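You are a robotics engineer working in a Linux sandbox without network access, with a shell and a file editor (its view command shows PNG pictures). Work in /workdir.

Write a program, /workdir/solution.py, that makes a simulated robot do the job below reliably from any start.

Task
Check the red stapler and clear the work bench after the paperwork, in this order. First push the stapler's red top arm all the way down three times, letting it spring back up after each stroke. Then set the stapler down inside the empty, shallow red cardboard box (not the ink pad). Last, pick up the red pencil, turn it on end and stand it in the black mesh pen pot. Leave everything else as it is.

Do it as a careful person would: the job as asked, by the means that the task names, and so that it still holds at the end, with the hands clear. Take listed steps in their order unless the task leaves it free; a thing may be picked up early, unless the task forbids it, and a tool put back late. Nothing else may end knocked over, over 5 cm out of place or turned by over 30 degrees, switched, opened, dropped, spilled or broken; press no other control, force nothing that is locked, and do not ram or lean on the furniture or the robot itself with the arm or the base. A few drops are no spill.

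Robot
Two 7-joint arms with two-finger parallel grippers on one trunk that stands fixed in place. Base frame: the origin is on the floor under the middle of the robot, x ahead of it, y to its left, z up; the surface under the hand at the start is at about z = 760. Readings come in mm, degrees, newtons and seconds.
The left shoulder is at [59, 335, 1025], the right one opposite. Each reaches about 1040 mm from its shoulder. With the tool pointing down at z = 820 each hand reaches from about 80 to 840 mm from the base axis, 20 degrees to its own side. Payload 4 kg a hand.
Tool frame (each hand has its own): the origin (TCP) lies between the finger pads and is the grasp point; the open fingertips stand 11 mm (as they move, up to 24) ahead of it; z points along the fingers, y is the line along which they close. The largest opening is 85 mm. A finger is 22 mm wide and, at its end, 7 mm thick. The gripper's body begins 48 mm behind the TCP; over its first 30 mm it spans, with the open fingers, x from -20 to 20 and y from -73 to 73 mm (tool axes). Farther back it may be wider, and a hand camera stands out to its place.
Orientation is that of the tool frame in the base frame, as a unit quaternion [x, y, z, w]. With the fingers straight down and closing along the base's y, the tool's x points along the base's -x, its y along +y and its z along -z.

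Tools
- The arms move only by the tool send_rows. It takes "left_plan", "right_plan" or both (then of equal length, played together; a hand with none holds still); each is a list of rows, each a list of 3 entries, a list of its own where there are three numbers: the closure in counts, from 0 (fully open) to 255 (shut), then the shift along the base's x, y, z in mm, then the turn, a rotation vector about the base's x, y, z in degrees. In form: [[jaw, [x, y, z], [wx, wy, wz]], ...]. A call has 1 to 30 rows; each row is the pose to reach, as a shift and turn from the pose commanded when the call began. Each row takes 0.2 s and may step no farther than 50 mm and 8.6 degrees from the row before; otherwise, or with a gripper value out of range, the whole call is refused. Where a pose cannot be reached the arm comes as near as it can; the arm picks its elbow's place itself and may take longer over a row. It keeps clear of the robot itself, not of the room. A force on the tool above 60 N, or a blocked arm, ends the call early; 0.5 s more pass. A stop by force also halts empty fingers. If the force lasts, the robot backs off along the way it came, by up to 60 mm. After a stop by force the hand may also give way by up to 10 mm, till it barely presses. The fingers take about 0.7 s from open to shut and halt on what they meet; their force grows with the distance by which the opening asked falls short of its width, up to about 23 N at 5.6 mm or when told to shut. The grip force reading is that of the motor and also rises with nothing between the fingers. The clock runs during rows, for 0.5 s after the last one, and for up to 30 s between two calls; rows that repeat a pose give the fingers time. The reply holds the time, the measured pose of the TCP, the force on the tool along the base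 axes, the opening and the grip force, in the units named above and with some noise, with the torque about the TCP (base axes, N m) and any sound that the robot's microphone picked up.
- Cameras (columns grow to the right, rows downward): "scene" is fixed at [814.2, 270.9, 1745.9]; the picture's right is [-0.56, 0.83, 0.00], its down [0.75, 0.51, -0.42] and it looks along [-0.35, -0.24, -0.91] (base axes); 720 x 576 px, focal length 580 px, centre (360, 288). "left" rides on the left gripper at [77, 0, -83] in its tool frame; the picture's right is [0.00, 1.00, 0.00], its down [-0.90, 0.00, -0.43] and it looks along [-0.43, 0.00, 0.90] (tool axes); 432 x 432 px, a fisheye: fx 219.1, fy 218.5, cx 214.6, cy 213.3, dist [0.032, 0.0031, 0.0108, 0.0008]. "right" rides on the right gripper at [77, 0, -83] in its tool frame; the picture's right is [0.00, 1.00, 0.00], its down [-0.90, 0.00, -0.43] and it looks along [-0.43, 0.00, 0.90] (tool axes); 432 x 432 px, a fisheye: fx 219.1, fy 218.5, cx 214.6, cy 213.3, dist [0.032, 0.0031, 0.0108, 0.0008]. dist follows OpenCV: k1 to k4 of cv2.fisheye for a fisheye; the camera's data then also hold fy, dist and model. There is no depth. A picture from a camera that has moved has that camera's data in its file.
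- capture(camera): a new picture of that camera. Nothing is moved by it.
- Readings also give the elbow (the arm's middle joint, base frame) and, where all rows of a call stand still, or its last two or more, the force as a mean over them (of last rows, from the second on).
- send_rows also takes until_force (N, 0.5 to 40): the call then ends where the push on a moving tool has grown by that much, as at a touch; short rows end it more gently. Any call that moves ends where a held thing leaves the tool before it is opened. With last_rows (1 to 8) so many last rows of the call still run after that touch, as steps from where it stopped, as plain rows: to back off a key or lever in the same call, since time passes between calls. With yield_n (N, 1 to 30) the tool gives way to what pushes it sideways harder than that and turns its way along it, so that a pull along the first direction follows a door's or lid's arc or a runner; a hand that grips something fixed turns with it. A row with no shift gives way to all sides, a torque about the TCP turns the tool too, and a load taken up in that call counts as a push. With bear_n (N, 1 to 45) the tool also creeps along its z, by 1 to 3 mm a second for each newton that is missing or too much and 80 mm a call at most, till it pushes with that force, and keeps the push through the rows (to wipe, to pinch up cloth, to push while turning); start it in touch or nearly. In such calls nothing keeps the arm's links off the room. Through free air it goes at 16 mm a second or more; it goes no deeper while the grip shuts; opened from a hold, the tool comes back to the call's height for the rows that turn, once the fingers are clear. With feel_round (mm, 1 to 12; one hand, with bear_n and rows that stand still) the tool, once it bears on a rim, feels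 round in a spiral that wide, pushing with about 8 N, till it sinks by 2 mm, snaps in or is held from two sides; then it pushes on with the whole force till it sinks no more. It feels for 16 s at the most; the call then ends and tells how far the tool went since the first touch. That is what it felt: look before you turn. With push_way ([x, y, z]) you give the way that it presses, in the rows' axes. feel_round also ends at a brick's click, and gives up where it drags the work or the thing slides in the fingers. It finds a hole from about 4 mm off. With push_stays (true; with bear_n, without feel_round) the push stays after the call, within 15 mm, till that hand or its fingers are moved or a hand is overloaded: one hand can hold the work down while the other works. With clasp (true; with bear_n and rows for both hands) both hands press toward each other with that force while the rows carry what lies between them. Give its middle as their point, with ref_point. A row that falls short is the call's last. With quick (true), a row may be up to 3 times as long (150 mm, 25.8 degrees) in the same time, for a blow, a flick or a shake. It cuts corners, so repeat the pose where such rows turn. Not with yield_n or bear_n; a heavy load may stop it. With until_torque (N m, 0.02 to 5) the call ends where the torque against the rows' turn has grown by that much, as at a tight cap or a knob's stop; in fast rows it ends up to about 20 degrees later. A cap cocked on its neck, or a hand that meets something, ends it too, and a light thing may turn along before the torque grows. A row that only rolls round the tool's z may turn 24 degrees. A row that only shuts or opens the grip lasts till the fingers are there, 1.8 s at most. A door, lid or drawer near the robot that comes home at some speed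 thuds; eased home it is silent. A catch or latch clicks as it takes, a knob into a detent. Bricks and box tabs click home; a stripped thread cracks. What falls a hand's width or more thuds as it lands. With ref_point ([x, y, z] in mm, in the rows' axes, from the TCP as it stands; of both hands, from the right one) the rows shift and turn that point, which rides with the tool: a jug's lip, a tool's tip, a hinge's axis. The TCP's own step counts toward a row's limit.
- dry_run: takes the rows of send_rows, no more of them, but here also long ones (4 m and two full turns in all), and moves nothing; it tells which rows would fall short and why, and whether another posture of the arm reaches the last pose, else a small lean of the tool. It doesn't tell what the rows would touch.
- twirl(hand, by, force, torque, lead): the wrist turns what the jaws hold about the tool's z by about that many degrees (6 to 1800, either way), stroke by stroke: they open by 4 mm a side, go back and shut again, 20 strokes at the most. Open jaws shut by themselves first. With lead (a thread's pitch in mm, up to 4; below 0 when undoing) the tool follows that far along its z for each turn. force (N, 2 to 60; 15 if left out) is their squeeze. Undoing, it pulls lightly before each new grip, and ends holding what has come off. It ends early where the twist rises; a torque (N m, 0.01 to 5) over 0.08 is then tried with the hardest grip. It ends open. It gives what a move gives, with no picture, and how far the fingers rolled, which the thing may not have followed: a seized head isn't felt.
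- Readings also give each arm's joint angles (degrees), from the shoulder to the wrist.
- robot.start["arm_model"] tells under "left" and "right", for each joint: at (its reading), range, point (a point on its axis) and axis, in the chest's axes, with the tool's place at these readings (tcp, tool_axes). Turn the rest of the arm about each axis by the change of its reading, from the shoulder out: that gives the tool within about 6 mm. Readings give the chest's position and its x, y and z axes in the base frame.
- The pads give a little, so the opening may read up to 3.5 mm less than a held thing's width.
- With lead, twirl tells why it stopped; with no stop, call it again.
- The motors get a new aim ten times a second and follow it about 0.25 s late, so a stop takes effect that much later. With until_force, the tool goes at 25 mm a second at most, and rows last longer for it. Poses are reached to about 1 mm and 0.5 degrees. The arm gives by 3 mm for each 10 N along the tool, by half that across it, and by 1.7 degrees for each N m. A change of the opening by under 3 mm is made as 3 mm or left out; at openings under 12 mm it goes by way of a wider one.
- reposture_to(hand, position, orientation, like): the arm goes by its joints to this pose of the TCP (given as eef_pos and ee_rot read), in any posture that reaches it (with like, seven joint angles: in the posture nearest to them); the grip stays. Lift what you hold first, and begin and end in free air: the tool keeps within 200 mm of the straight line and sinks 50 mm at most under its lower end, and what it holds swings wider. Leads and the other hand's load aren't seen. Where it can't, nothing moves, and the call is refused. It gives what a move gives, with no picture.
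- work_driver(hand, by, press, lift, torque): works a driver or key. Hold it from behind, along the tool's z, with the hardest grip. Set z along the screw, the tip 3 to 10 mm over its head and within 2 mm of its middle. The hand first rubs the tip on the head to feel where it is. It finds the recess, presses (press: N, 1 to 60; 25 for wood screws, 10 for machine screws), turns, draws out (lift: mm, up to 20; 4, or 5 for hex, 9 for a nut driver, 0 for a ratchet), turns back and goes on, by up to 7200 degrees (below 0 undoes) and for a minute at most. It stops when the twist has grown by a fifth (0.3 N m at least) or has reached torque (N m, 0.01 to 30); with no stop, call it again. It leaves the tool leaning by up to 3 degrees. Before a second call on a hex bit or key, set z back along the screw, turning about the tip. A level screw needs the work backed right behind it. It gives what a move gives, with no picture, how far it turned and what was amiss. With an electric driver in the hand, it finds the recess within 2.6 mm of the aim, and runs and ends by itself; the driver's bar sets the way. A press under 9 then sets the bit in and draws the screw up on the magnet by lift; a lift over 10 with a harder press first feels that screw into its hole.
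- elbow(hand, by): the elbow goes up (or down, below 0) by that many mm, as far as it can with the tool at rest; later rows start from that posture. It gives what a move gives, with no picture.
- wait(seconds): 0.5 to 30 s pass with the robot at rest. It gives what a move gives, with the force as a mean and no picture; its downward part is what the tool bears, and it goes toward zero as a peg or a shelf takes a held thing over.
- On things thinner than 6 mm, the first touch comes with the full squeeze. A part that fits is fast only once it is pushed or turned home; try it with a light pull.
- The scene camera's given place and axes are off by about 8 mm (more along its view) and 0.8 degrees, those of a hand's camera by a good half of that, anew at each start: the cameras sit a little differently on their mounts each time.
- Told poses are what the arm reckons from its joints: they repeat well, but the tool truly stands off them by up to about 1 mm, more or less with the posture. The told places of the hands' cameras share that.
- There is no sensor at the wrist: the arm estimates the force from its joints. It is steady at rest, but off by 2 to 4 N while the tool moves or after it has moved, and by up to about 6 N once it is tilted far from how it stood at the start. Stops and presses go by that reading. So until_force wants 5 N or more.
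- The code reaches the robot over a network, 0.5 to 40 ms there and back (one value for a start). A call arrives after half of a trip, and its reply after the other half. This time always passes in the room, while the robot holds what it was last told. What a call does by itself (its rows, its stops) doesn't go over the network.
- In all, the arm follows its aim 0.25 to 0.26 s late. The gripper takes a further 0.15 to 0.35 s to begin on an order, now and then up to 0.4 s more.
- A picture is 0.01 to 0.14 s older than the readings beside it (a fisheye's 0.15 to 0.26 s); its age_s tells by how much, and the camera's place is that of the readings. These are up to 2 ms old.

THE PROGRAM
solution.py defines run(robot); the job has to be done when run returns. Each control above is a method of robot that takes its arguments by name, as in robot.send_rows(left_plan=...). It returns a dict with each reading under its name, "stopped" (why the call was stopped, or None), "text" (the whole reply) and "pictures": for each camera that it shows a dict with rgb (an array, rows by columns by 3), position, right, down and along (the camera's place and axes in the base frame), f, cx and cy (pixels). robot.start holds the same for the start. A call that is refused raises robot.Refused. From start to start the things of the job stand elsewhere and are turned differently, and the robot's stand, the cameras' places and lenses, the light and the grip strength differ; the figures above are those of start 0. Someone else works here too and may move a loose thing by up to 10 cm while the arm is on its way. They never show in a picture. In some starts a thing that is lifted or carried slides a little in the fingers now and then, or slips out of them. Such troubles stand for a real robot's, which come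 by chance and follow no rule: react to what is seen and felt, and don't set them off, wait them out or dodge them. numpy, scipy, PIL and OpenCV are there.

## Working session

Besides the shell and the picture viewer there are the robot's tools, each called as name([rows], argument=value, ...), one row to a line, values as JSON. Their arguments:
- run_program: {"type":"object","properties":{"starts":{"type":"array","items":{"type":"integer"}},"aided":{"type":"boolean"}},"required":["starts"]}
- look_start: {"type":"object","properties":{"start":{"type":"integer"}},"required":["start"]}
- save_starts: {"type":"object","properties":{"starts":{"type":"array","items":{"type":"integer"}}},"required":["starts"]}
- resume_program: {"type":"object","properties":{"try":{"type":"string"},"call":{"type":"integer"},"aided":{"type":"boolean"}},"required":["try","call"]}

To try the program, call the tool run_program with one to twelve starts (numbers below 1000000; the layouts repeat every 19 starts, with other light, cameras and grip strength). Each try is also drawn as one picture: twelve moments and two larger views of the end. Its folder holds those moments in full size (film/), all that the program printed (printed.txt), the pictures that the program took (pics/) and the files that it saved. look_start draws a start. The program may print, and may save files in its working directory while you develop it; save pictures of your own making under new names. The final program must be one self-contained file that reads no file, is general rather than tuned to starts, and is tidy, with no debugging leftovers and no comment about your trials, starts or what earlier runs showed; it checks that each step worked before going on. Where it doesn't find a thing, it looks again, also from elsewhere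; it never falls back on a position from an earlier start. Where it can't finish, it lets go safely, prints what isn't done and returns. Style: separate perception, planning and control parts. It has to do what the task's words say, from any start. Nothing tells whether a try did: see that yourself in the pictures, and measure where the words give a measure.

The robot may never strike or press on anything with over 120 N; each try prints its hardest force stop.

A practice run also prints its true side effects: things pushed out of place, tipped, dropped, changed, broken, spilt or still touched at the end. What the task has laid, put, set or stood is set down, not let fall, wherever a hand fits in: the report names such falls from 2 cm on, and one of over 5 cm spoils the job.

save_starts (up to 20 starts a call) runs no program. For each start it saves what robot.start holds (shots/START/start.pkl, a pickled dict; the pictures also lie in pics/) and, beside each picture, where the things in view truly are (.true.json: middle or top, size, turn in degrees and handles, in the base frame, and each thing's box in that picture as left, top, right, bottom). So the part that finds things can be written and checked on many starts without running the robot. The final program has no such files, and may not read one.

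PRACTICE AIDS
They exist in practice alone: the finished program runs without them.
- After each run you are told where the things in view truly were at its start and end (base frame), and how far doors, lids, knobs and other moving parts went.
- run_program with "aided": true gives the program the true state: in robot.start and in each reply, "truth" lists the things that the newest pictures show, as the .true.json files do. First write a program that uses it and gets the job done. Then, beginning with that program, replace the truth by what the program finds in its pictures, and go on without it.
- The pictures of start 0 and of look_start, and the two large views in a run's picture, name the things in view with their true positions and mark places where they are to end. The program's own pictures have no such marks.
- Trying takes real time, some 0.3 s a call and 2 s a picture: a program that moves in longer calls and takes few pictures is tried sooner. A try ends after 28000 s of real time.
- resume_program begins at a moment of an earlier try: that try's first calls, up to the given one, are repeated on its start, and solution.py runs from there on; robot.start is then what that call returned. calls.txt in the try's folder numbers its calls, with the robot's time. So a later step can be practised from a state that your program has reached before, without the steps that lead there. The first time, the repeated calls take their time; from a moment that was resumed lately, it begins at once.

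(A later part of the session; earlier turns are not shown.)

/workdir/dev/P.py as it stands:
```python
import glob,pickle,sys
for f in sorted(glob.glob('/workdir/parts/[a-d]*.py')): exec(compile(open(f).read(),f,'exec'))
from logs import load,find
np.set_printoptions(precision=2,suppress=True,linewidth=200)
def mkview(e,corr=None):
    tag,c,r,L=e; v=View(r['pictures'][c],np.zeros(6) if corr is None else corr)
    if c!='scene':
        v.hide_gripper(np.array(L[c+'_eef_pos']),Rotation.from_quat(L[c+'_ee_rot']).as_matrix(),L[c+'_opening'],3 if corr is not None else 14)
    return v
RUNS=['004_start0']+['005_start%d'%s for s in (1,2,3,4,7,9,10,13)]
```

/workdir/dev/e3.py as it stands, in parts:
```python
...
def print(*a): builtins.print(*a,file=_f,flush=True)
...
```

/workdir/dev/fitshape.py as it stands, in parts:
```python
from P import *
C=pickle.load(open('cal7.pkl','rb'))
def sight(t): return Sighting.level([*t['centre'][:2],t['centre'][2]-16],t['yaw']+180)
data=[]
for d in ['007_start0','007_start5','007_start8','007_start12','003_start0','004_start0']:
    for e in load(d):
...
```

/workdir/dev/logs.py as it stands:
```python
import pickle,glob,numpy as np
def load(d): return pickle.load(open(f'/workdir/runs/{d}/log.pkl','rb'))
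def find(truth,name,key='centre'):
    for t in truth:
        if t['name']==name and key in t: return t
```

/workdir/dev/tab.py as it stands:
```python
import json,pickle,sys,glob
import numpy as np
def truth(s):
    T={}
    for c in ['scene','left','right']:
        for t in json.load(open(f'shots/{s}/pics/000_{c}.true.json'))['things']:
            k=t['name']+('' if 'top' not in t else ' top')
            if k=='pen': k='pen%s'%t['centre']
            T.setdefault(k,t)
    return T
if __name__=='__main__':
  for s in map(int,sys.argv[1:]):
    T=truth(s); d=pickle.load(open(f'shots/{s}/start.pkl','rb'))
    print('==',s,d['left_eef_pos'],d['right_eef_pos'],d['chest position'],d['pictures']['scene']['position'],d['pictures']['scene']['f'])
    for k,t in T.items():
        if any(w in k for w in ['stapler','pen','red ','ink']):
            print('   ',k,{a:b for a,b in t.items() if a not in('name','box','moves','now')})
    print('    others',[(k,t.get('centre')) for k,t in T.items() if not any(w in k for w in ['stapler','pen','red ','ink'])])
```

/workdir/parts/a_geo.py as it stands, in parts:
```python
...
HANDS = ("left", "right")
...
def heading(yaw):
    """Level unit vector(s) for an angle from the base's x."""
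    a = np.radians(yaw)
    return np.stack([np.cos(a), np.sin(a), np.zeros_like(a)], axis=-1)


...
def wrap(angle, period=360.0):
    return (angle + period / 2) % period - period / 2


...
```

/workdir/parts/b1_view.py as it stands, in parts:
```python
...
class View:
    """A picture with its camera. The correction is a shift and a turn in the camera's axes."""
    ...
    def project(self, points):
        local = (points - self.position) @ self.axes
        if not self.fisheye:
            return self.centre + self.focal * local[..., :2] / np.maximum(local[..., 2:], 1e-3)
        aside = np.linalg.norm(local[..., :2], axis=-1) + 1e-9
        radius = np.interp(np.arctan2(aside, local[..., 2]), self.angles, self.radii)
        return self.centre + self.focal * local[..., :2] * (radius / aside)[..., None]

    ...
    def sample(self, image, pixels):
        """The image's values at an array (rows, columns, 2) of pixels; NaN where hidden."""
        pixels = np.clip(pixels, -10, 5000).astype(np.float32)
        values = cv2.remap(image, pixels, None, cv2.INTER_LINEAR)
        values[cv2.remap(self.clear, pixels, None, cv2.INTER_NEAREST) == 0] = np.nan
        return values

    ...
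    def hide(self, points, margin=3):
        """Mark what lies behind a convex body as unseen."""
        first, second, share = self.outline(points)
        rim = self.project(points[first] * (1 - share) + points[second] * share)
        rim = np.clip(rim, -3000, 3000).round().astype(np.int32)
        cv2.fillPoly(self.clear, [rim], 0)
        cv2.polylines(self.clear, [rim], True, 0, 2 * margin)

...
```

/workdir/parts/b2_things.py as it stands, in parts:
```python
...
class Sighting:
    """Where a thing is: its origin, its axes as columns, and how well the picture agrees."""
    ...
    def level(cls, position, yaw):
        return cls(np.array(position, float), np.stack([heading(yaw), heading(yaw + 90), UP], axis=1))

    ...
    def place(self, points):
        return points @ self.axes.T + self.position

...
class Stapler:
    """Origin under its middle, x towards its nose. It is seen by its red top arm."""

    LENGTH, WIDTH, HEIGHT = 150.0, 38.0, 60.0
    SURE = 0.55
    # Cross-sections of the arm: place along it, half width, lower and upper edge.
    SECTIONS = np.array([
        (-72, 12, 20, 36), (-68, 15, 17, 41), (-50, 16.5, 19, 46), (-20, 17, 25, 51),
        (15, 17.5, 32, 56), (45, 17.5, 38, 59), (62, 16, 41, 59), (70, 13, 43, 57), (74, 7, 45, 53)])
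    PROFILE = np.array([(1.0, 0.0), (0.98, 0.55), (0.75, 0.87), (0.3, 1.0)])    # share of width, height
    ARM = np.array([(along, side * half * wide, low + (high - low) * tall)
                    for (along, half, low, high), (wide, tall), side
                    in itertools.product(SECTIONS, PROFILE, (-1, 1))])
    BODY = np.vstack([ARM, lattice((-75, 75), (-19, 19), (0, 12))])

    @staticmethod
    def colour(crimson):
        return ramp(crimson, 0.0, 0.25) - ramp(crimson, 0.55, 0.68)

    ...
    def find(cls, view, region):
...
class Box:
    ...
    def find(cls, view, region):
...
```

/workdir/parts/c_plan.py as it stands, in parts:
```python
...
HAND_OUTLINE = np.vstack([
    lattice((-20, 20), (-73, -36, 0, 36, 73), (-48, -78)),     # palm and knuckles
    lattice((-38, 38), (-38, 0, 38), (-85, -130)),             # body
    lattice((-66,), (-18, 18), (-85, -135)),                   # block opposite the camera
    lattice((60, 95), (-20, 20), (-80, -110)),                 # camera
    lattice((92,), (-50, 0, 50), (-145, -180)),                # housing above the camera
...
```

View /workdir/dev/m.png

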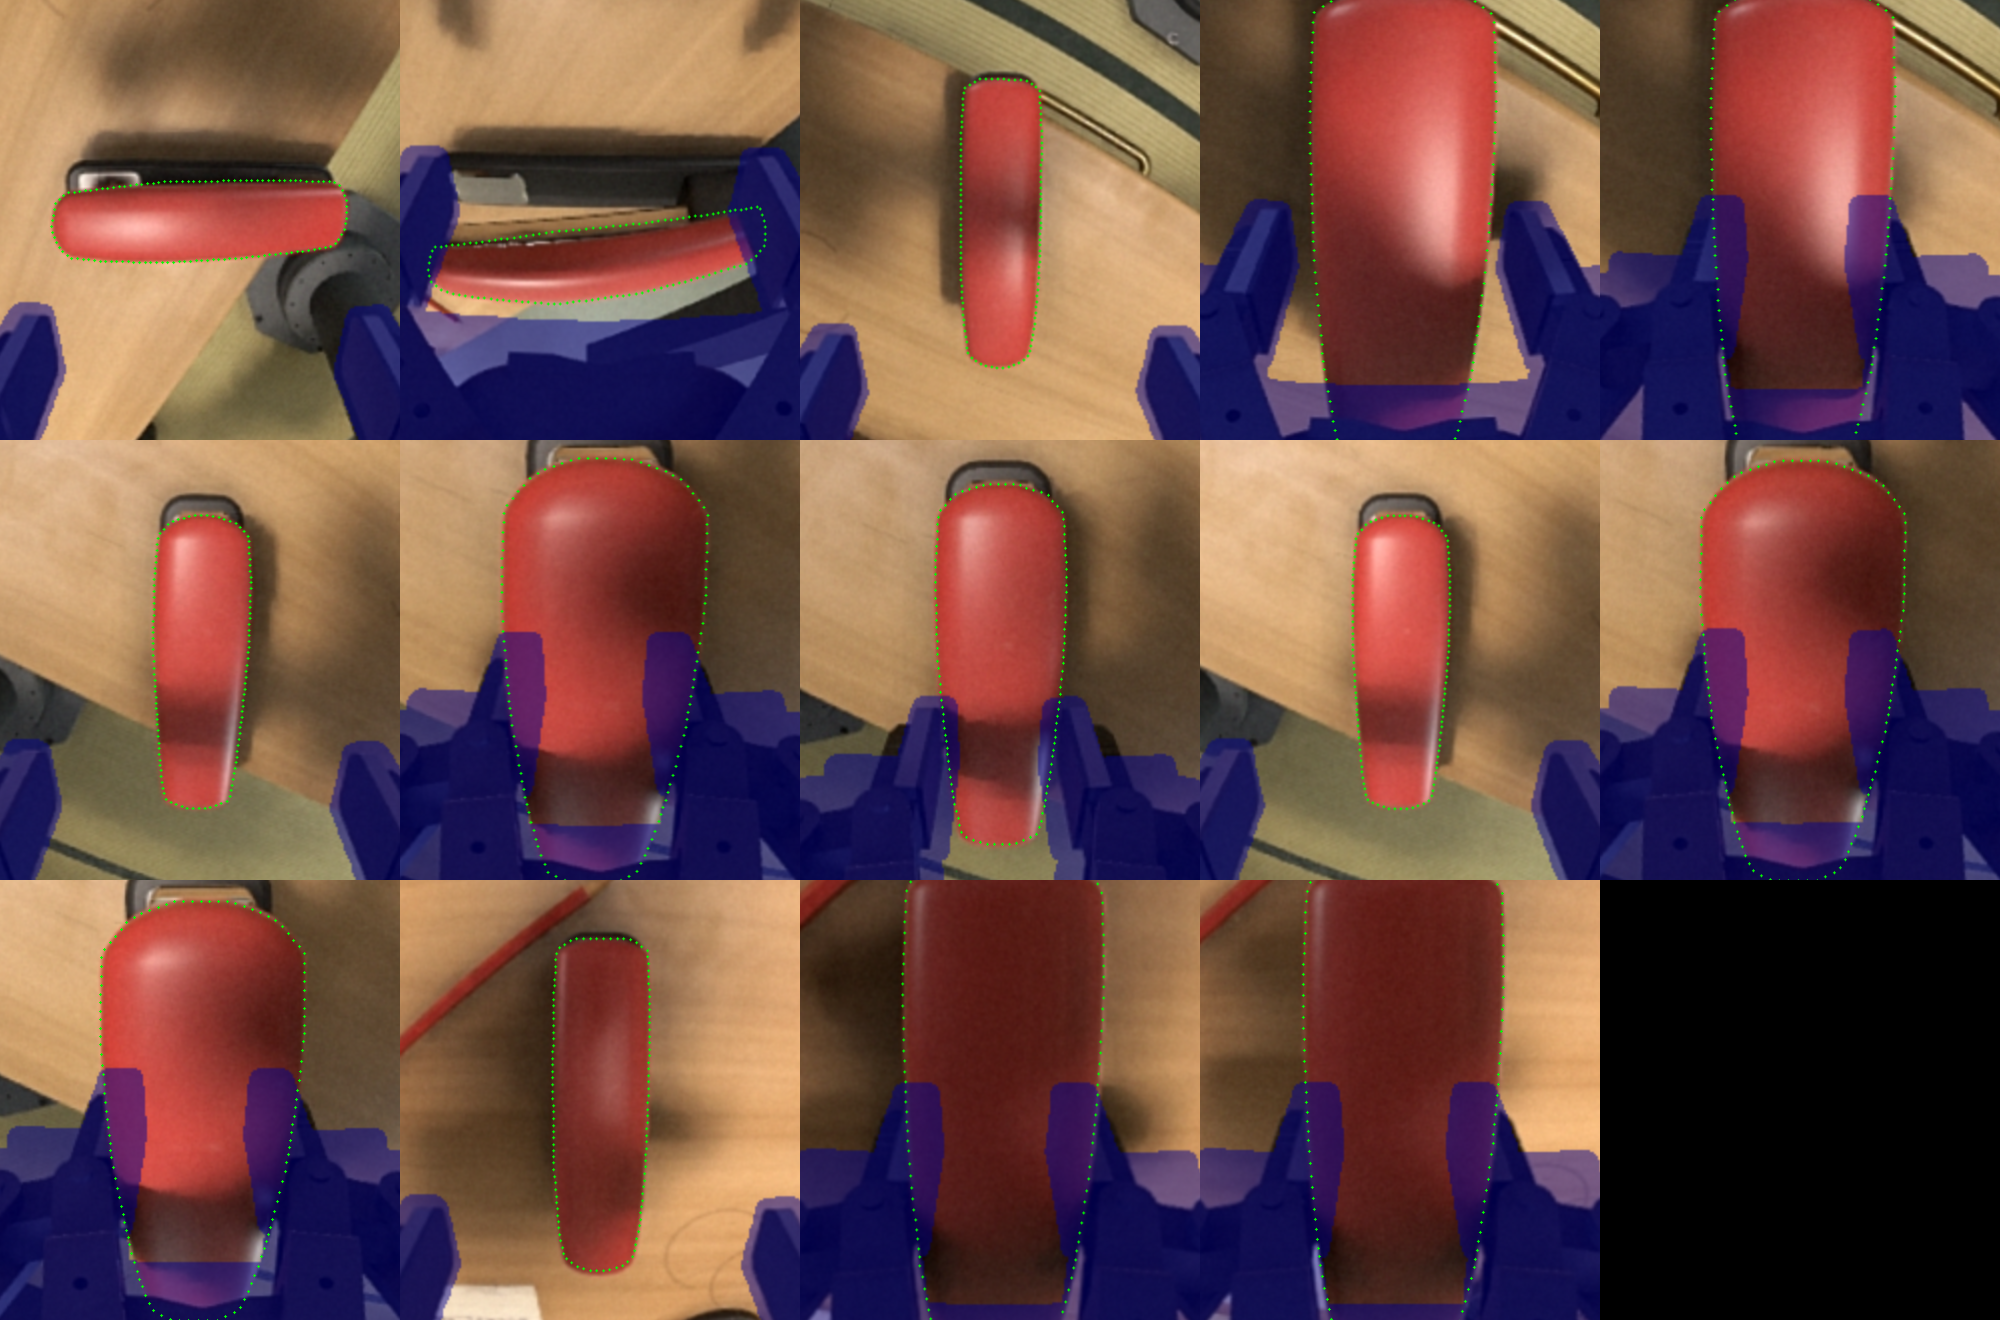

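```bash
cd /workdir && python - <<'EOF'
s=open('parts/b2_things.py').read()
a=s.index('    SECTIONS = '); b=s.index('    ARM = ')
s=s[:a]+'''    SECTIONS = np.array([
        (-72.1, 10.8, 25, 41.6), (-68.3, 16.7, 28, 43.7), (-50, 17.7, 31, 47.8), (-21, 18.1, 37, 54.6),
        (16, 18.6, 40, 59.8), (44, 17.5, 45, 59.1), (60.3, 16, 46, 58.3), (65, 12, 45.5, 57.6), (67, 5, 45, 56.2)])
    PROFILE = np.array([(1.0, 0.0), (0.99, 0.54), (0.92, 0.75), (0.5, 1.0)])    # share of width, height
'''+s[b:]
open('parts/b2_things.py','w').write(s)
EOF
cd dev && cat >> P.py <<'EOF'
KINDS={'stapler':Stapler,'red card box':Box,'pencil':Pencil,'pen pot':Pot}
def err(n,s,t):
    c=np.array(t.get('centre') or t['top']); d=(s.position-c)[:2]; y=t['yaw']+(180 if n=='stapler' else 0)
    return np.array([d@heading(y)[:2],d@heading(y+90)[:2],0 if n=='pen pot' else wrap(s.yaw-y,360 if n=='stapler' else 180)])
EOF
cat > tfind.py <<'EOF'
from P import *
import os,time; os.chdir('/workdir')
from tab import truth
REG=((400,-560),(1000,560))
print('scene')
for s in range(19):
    d=pickle.load(open(f'shots/{s}/start.pkl','rb')); T=truth(s); v=View(d['pictures']['scene']); t0=time.time()
    for h in HANDS: v.hide(HAND_OUTLINE@Rotation.from_quat(d[h+'_ee_rot']).as_matrix().T+d[h+'_eef_pos'])
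    out=''
    for n,K in KINDS.items():
        f=K.find(v,REG); t=T.get(n) or T.get(n+' top')
        out+=' | %-6s'%n[:6]+(' none'.ljust(21) if f is None else ' %.2f %4.0f %4.0f %4.0f '%(f.score,*err(n,f,t)) if t else ' %.2f no truth'%f.score)
    print(s,out,'%.1fs'%(time.time()-t0))
EOF
python tfind.py
```

```text
scene
0  | staple 0.91    8   18   -0  | red ca 0.87  -11    7   89  | pencil 0.97    8   -7    0  | pen po 0.93  -12   -4    0  0.9s
1  | staple 0.95    2   23   -1  | red ca 0.95  -21   -2   89  | pencil 0.95   17   -6   -1  | pen po 0.92    8  -20    0  0.9s
2  | staple 0.95   -8   -3    1  | red ca 0.95   -8   -4  -89  | pencil 0.96    1    3    0  | pen po 0.88  -11   -3    0  0.8s
3  | staple 0.97  -15    9    0  | red ca 0.81  -19   -3  -90  | pencil 0.97  -17  -13    0  | pen po 0.86    1  -17    0  0.9s
4  | staple 0.97  -19   -7    1  | red ca 0.77   10   19  -90  | pencil 0.94  -10   21    1  | pen po 0.93   16    7    0  0.9s
5  | staple 0.98   -1   14    0  | red ca 0.51   -6   15   89  | pencil 0.86  -21    5    0  | pen po 0.86   14   -0    0  0.9s
6  | staple 0.98   -7   10    1  | red ca 0.92   -7  -13  -89  | pencil 0.93  -20   -8    1  | pen po 0.94  -10  -10    0  0.8s
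7  | staple 0.94   -5   15    1  | red ca 0.97  -13  -13  -89  | pencil 0.96   -9  -10    1  | pen po 0.77   -1  -12    0  0.9s
8  | staple 0.96   -7    2    0  | red ca 0.84    5   -5  -90  | pencil 0.96  -14   -5    0  | pen po 0.77    5    5    0  0.8s
9  | staple 0.95   13   13    0  | red ca 0.70   -3   13   90  | pencil 0.75   -6  -16   -1  | pen po 0.85  -13    3    0  0.8s
10  | staple 0.90   -0    6    0  | red ca 0.92    7   -1  -90  | pencil 0.98  -10   -5    0  | pen po 0.85   -2   -5    0  0.9s
11  | staple 0.98   23   14    1  | red ca 0.94   20   16  -90  | pencil 0.97  -24   16    1  | pen po 0.87   14  -14    0  0.9s
12  | staple 0.96  -18   -6   -0  | red ca 0.93   -1   17   90  | pencil 0.96   -8   19    1  | pen po 0.93  -18    1    0  0.9s
13  | staple 0.96    9    1   -0  | red ca 0.84   -1   10   90  | pencil 0.97   -6   12   -0  | pen po 0.90    2    9    0  0.9s
14  | staple 0.95   15   -3    1  | red ca 0.74    4   10  -90  | pencil 0.97    3  -12    1  | pen po 0.70    5   10    0  0.8s
15  | staple 0.96  -15   14   -0  | red ca 0.84   23  -10   90  | pencil 0.95   11  -16    1  | pen po 0.89    6  -22    0  0.8s
16  | staple 0.86   -5    4   -0  | red ca 0.97    9   -1  -90  | pencil 0.97   -9    5   -0  | pen po 0.36   25   -2    0  0.9s
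17  | staple 0.96    2   -5    0  | red ca 0.96   -0    3  -90  | pencil 0.96   -7    5    1  | pen po 0.37  495  175    0  0.8s
18  | staple 0.97  -13    9    1  | red ca 0.60  -19    2  -89  | pencil 0.97  -16   -7    0  | pen po 0.36   35  -24    0  0.9s
```

```bash
cd /workdir/dev && sed -i "s/y=t\['yaw'\]+(180 if n=='stapler' else 0)/y=t['yaw']+(180 if n=='stapler' else 90 if n=='red card box' else 0)/" P.py && cat > tfind2.py <<'EOF'
from P import *
import os,time
C=pickle.load(open('cal7.pkl','rb'))
REG=((400,-560),(1000,560))
for d in ['007_start0','007_start5','007_start8','007_start12']:
    L=load(d); T={}
    for e in L:
        for n in KINDS:
            t=find(e[2]['truth'],n) or find(e[2]['truth'],n,'top')
            if t: T[n]=t
    for e in L:
        if 'early' in e[0] or 'late' in e[0] or (e[1]!='scene' and (d,e[1]) not in C): continue
        v=mkview(e,C.get((d,e[1]))); out=''
        for n,K in KINDS.items():
            f=K.find(v,REG); t=T[n]; E=None if f is None else err(n,f,t)
            out+=' | '+('-'.ljust(20) if f is None else ('%.2f %4.1f %4.1f %4.1f'%(f.score,*E)).ljust(20) if np.abs(E).max()<15 else ('%.2f WRONG %d'%(f.score,np.abs(E).max())).ljust(20))
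        print(d[9:],e[0],e[1][0],out)
EOF
python tfind2.py
```

```text
0 c0 r  | 0.70  0.1 -2.3  0.1  | 0.19 WRONG 436       | 0.98 -4.4  1.0  0.3  | 0.87  0.5  0.3  0.0 
0 c1 r  | 0.56 WRONG 526       | 0.27 WRONG 474       | 0.91 -4.4  0.6  0.2  | 0.88  0.9 -0.7  0.0 
0 c2 r  | 0.56 WRONG 513       | 0.00 WRONG 794       | 0.71 -10.0  1.9  0.6 | 0.85  1.9 -1.4  0.0 
0 c3 r  | 0.95 -1.9 -1.0 -0.1  | 0.17 WRONG 488       | 0.97 -3.6  1.3  0.4  | 0.93  1.0 -1.0  0.0 
0 c4 r  | 0.73 WRONG 167       | 0.52 WRONG 89        | 0.98  8.4  1.1  0.1  | 0.44 WRONG 377      
0 c0 l  | 0.18 WRONG 431       | 0.92  1.8 -0.5 -0.9  | 0.98 -7.2  0.7  0.1  | 0.95  0.5  2.7  0.0 
0 c1 l  | 0.63 WRONG 517       | 0.96 -0.1  3.1 -0.7  | 0.97 -6.8  0.9  0.1  | 0.80  0.7  0.4  0.0 
0 c2 l  | 0.57 WRONG 511       | 0.60 -1.5  3.0 -0.0  | 0.34 WRONG 355       | 0.83  0.2  0.0  0.0 
0 c3 l  | 0.06 WRONG 559       | 0.87  0.1  2.0 -0.1  | 0.95 -4.6  1.6 -0.1  | 0.84  0.5  0.5  0.0 
0 c4 l  | 0.86 -1.9 -7.2 -3.3  | 0.77 WRONG 88        | 0.95 -5.4  1.1 -0.1  | 0.33 WRONG 405      
0 parked s  | 0.89 WRONG 17        | 0.86  7.4 11.0 -0.5  | 0.97  7.7 -7.1  0.2  | 0.93 -11.9 -4.1  0.0
5 c0 r  | 0.95 WRONG 165       | 0.09 WRONG 224       | 0.97 -4.8 -0.3  0.1  | 0.34 WRONG 441      
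5 c1 r  | 0.91 -0.2 -0.4 -0.1  | 0.14 WRONG 227       | 0.91 -4.8 -0.2 -0.5  | 0.94  0.1  1.9  0.0 
5 c2 r  | 0.73  0.6 -0.9 -0.3  | 0.23 WRONG 149       | 0.90 -10.5  0.5 -0.3 | 0.92  0.5  1.7  0.0 
5 c3 r  | 0.78 -0.5 -1.9 -0.2  | 0.87 -3.6 -0.3 -1.3  | 0.92 -4.8 -0.3  0.1  | 0.93  0.4  2.4  0.0 
5 c4 r  | 0.72 WRONG 170       | 0.91 -1.9  2.1 -0.6  | 0.91 -5.6  0.5 -0.9  | 0.32 WRONG 435      
5 parked s  | 0.98 -1.0 14.3 -0.0  | 0.50 WRONG 15        | 0.86 WRONG 20        | 0.86 14.2 -0.3  0.0 
8 c0 r  | 0.92  0.8 -0.6  0.3  | 0.13 WRONG 387       | 1.00 WRONG 16        | 0.35 WRONG 379      
8 c1 r  | 0.90  0.4 -0.1  0.1  | 0.10 WRONG 320       | 0.97 -5.9 -0.2  0.4  | 0.90 -1.2  0.2  0.0 
8 c2 r  | 0.91  0.2  2.1  0.9  | 0.88  1.6  3.4 -0.1  | 0.98 -7.3 -0.6 -0.9  | 0.83 -0.5 -0.3  0.0 
8 c3 r  | 0.86 -0.4  0.6  0.1  | 0.90  2.8  3.7  0.3  | 0.99 -4.2 -0.2  0.8  | 0.94 -1.2 -0.4  0.0 
8 c4 r  | 0.85  0.2  0.4 -0.4  | 0.79  1.8 -1.4 -0.5  | 0.84 -6.1  1.2 -1.0  | 0.42 WRONG 376      
8 c0 l  | 0.85 -2.9  4.4 -0.7  | 0.86 -0.7 -0.5 -0.5  | 0.51 WRONG 479       | 0.66  1.2  1.7  0.0 
8 c1 l  | 0.89  0.8  6.8 -4.5  | 0.77  0.7  2.0  0.1  | -                    | 0.84  0.4  0.7  0.0 
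8 c2 l  | 0.59  0.3  2.7  0.3  | 0.96 -0.1  1.3 -0.3  | 0.97 -5.6  0.6  0.6  | 0.84  0.1  0.3  0.0 
8 c3 l  | 0.90 -0.0  5.1 -0.2  | 0.78  0.1  1.2 -0.2  | 0.00 WRONG 252       | 0.87  0.2  0.9  0.0 
8 c4 l  | 0.62 -0.5  2.6 -0.5  | 0.97  1.4  0.4 -0.2  | -                    | 0.46 WRONG 377      
8 parked s  | 0.96 -7.3  1.9  0.2  | 0.83 -4.5 -4.8  0.2  | 0.95 -13.1 -4.8  0.2 | 0.77  4.9  4.8  0.0 
12 c0 r  | 0.77 -4.0  1.0 -1.3  | 0.69  0.1  3.9  1.4  | 0.98 -7.8  0.9  1.0  | 0.41 WRONG 382      
12 c1 r  | 0.54 WRONG 434       | 0.68 -0.3  4.3  0.6  | 0.97 -6.3  0.9  1.1  | 0.76 -0.6 -3.7  0.0 
12 c2 r  | 0.55 WRONG 420       | 0.47 -6.5  5.6 -0.3  | 0.90 WRONG 34        | 0.61  0.2 -4.4  0.0 
12 c3 r  | 0.97  1.1 -0.1 -0.2  | 0.66 -0.2  5.0  0.7  | 0.97 -6.3  0.7  0.9  | 0.69 -0.1 -4.2  0.0 
12 c4 r  | 0.00 WRONG 225       | 0.61 -0.1  5.1  0.6  | 0.97 -6.7  0.8  1.2  | 0.47 WRONG 378      
12 c0 l  | 0.00 WRONG 250       | 0.95 -0.3  0.5 -0.3  | 0.58 WRONG 317       | 0.97  1.3  2.3  0.0 
12 c1 l  | 0.71 WRONG 406       | 0.86  0.3  2.2 -0.3  | 0.41 WRONG 463       | 0.87  0.2  0.3  0.0 
12 c2 l  | 0.54 WRONG 446       | 0.68 -0.5  2.4 -0.2  | 0.94 -3.9 -0.6  0.6  | 0.86  0.3 -0.2  0.0 
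12 c3 l  | 0.53 WRONG 170       | 0.92  0.5  2.7 -0.4  | 0.94 -5.4 -1.0  0.8  | 0.83 -0.2  0.1  0.0 
12 c4 l  | 0.53 WRONG 173       | 0.82  0.1  1.6 -0.1  | 0.93 -4.9 -1.0  0.7  | 0.47 WRONG 379      
12 parked s  | 0.97 WRONG 17        | 0.93 WRONG 17        | 0.96 WRONG 19        | 0.92 WRONG 17       
```

```bash
cd /workdir/dev && cat > t8.py <<'EOF'
from P import *
C=pickle.load(open('cal7.pkl','rb'))
ims=[]
for d in ['007_start0','007_start5','007_start8','007_start12']:
    for e in load(d):
        t=find(e[2]['truth'],'pencil')
        if not t or e[0] not in('c0','c3','c2') or (d,e[1]) not in C: continue
        v=mkview(e,C[d,e[1]]); s=Sighting.level(t['centre'],t['yaw'])
        g=np.stack(np.meshgrid(np.arange(-14,14,.25),np.arange(-110,110,.25),[0.],indexing='ij'),-1)[:,:,0][...,[1,0,2]]
        px=v.project(s.place(g)).astype('f4'); im=cv2.remap(v.picture['rgb'],px,None,2)
        c=v.sample(v.crimson,px); cm=cv2.applyColorMap(np.clip((np.nan_to_num(c,nan=-.6)+.6)/1.3*255,0,255).astype('u1'),cv2.COLORMAP_TURBO)[...,::-1].copy()
        for u in(-86,0,86): im[:25,int((u+110)*4)]=0; cm[:25,int((u+110)*4)]=255
        ims.append(np.hstack([im,cm]))
cv2.imwrite('m.png',np.vstack(ims[:12])[...,::-1])
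EOF
python t8.py
```

```text
(no output)
```

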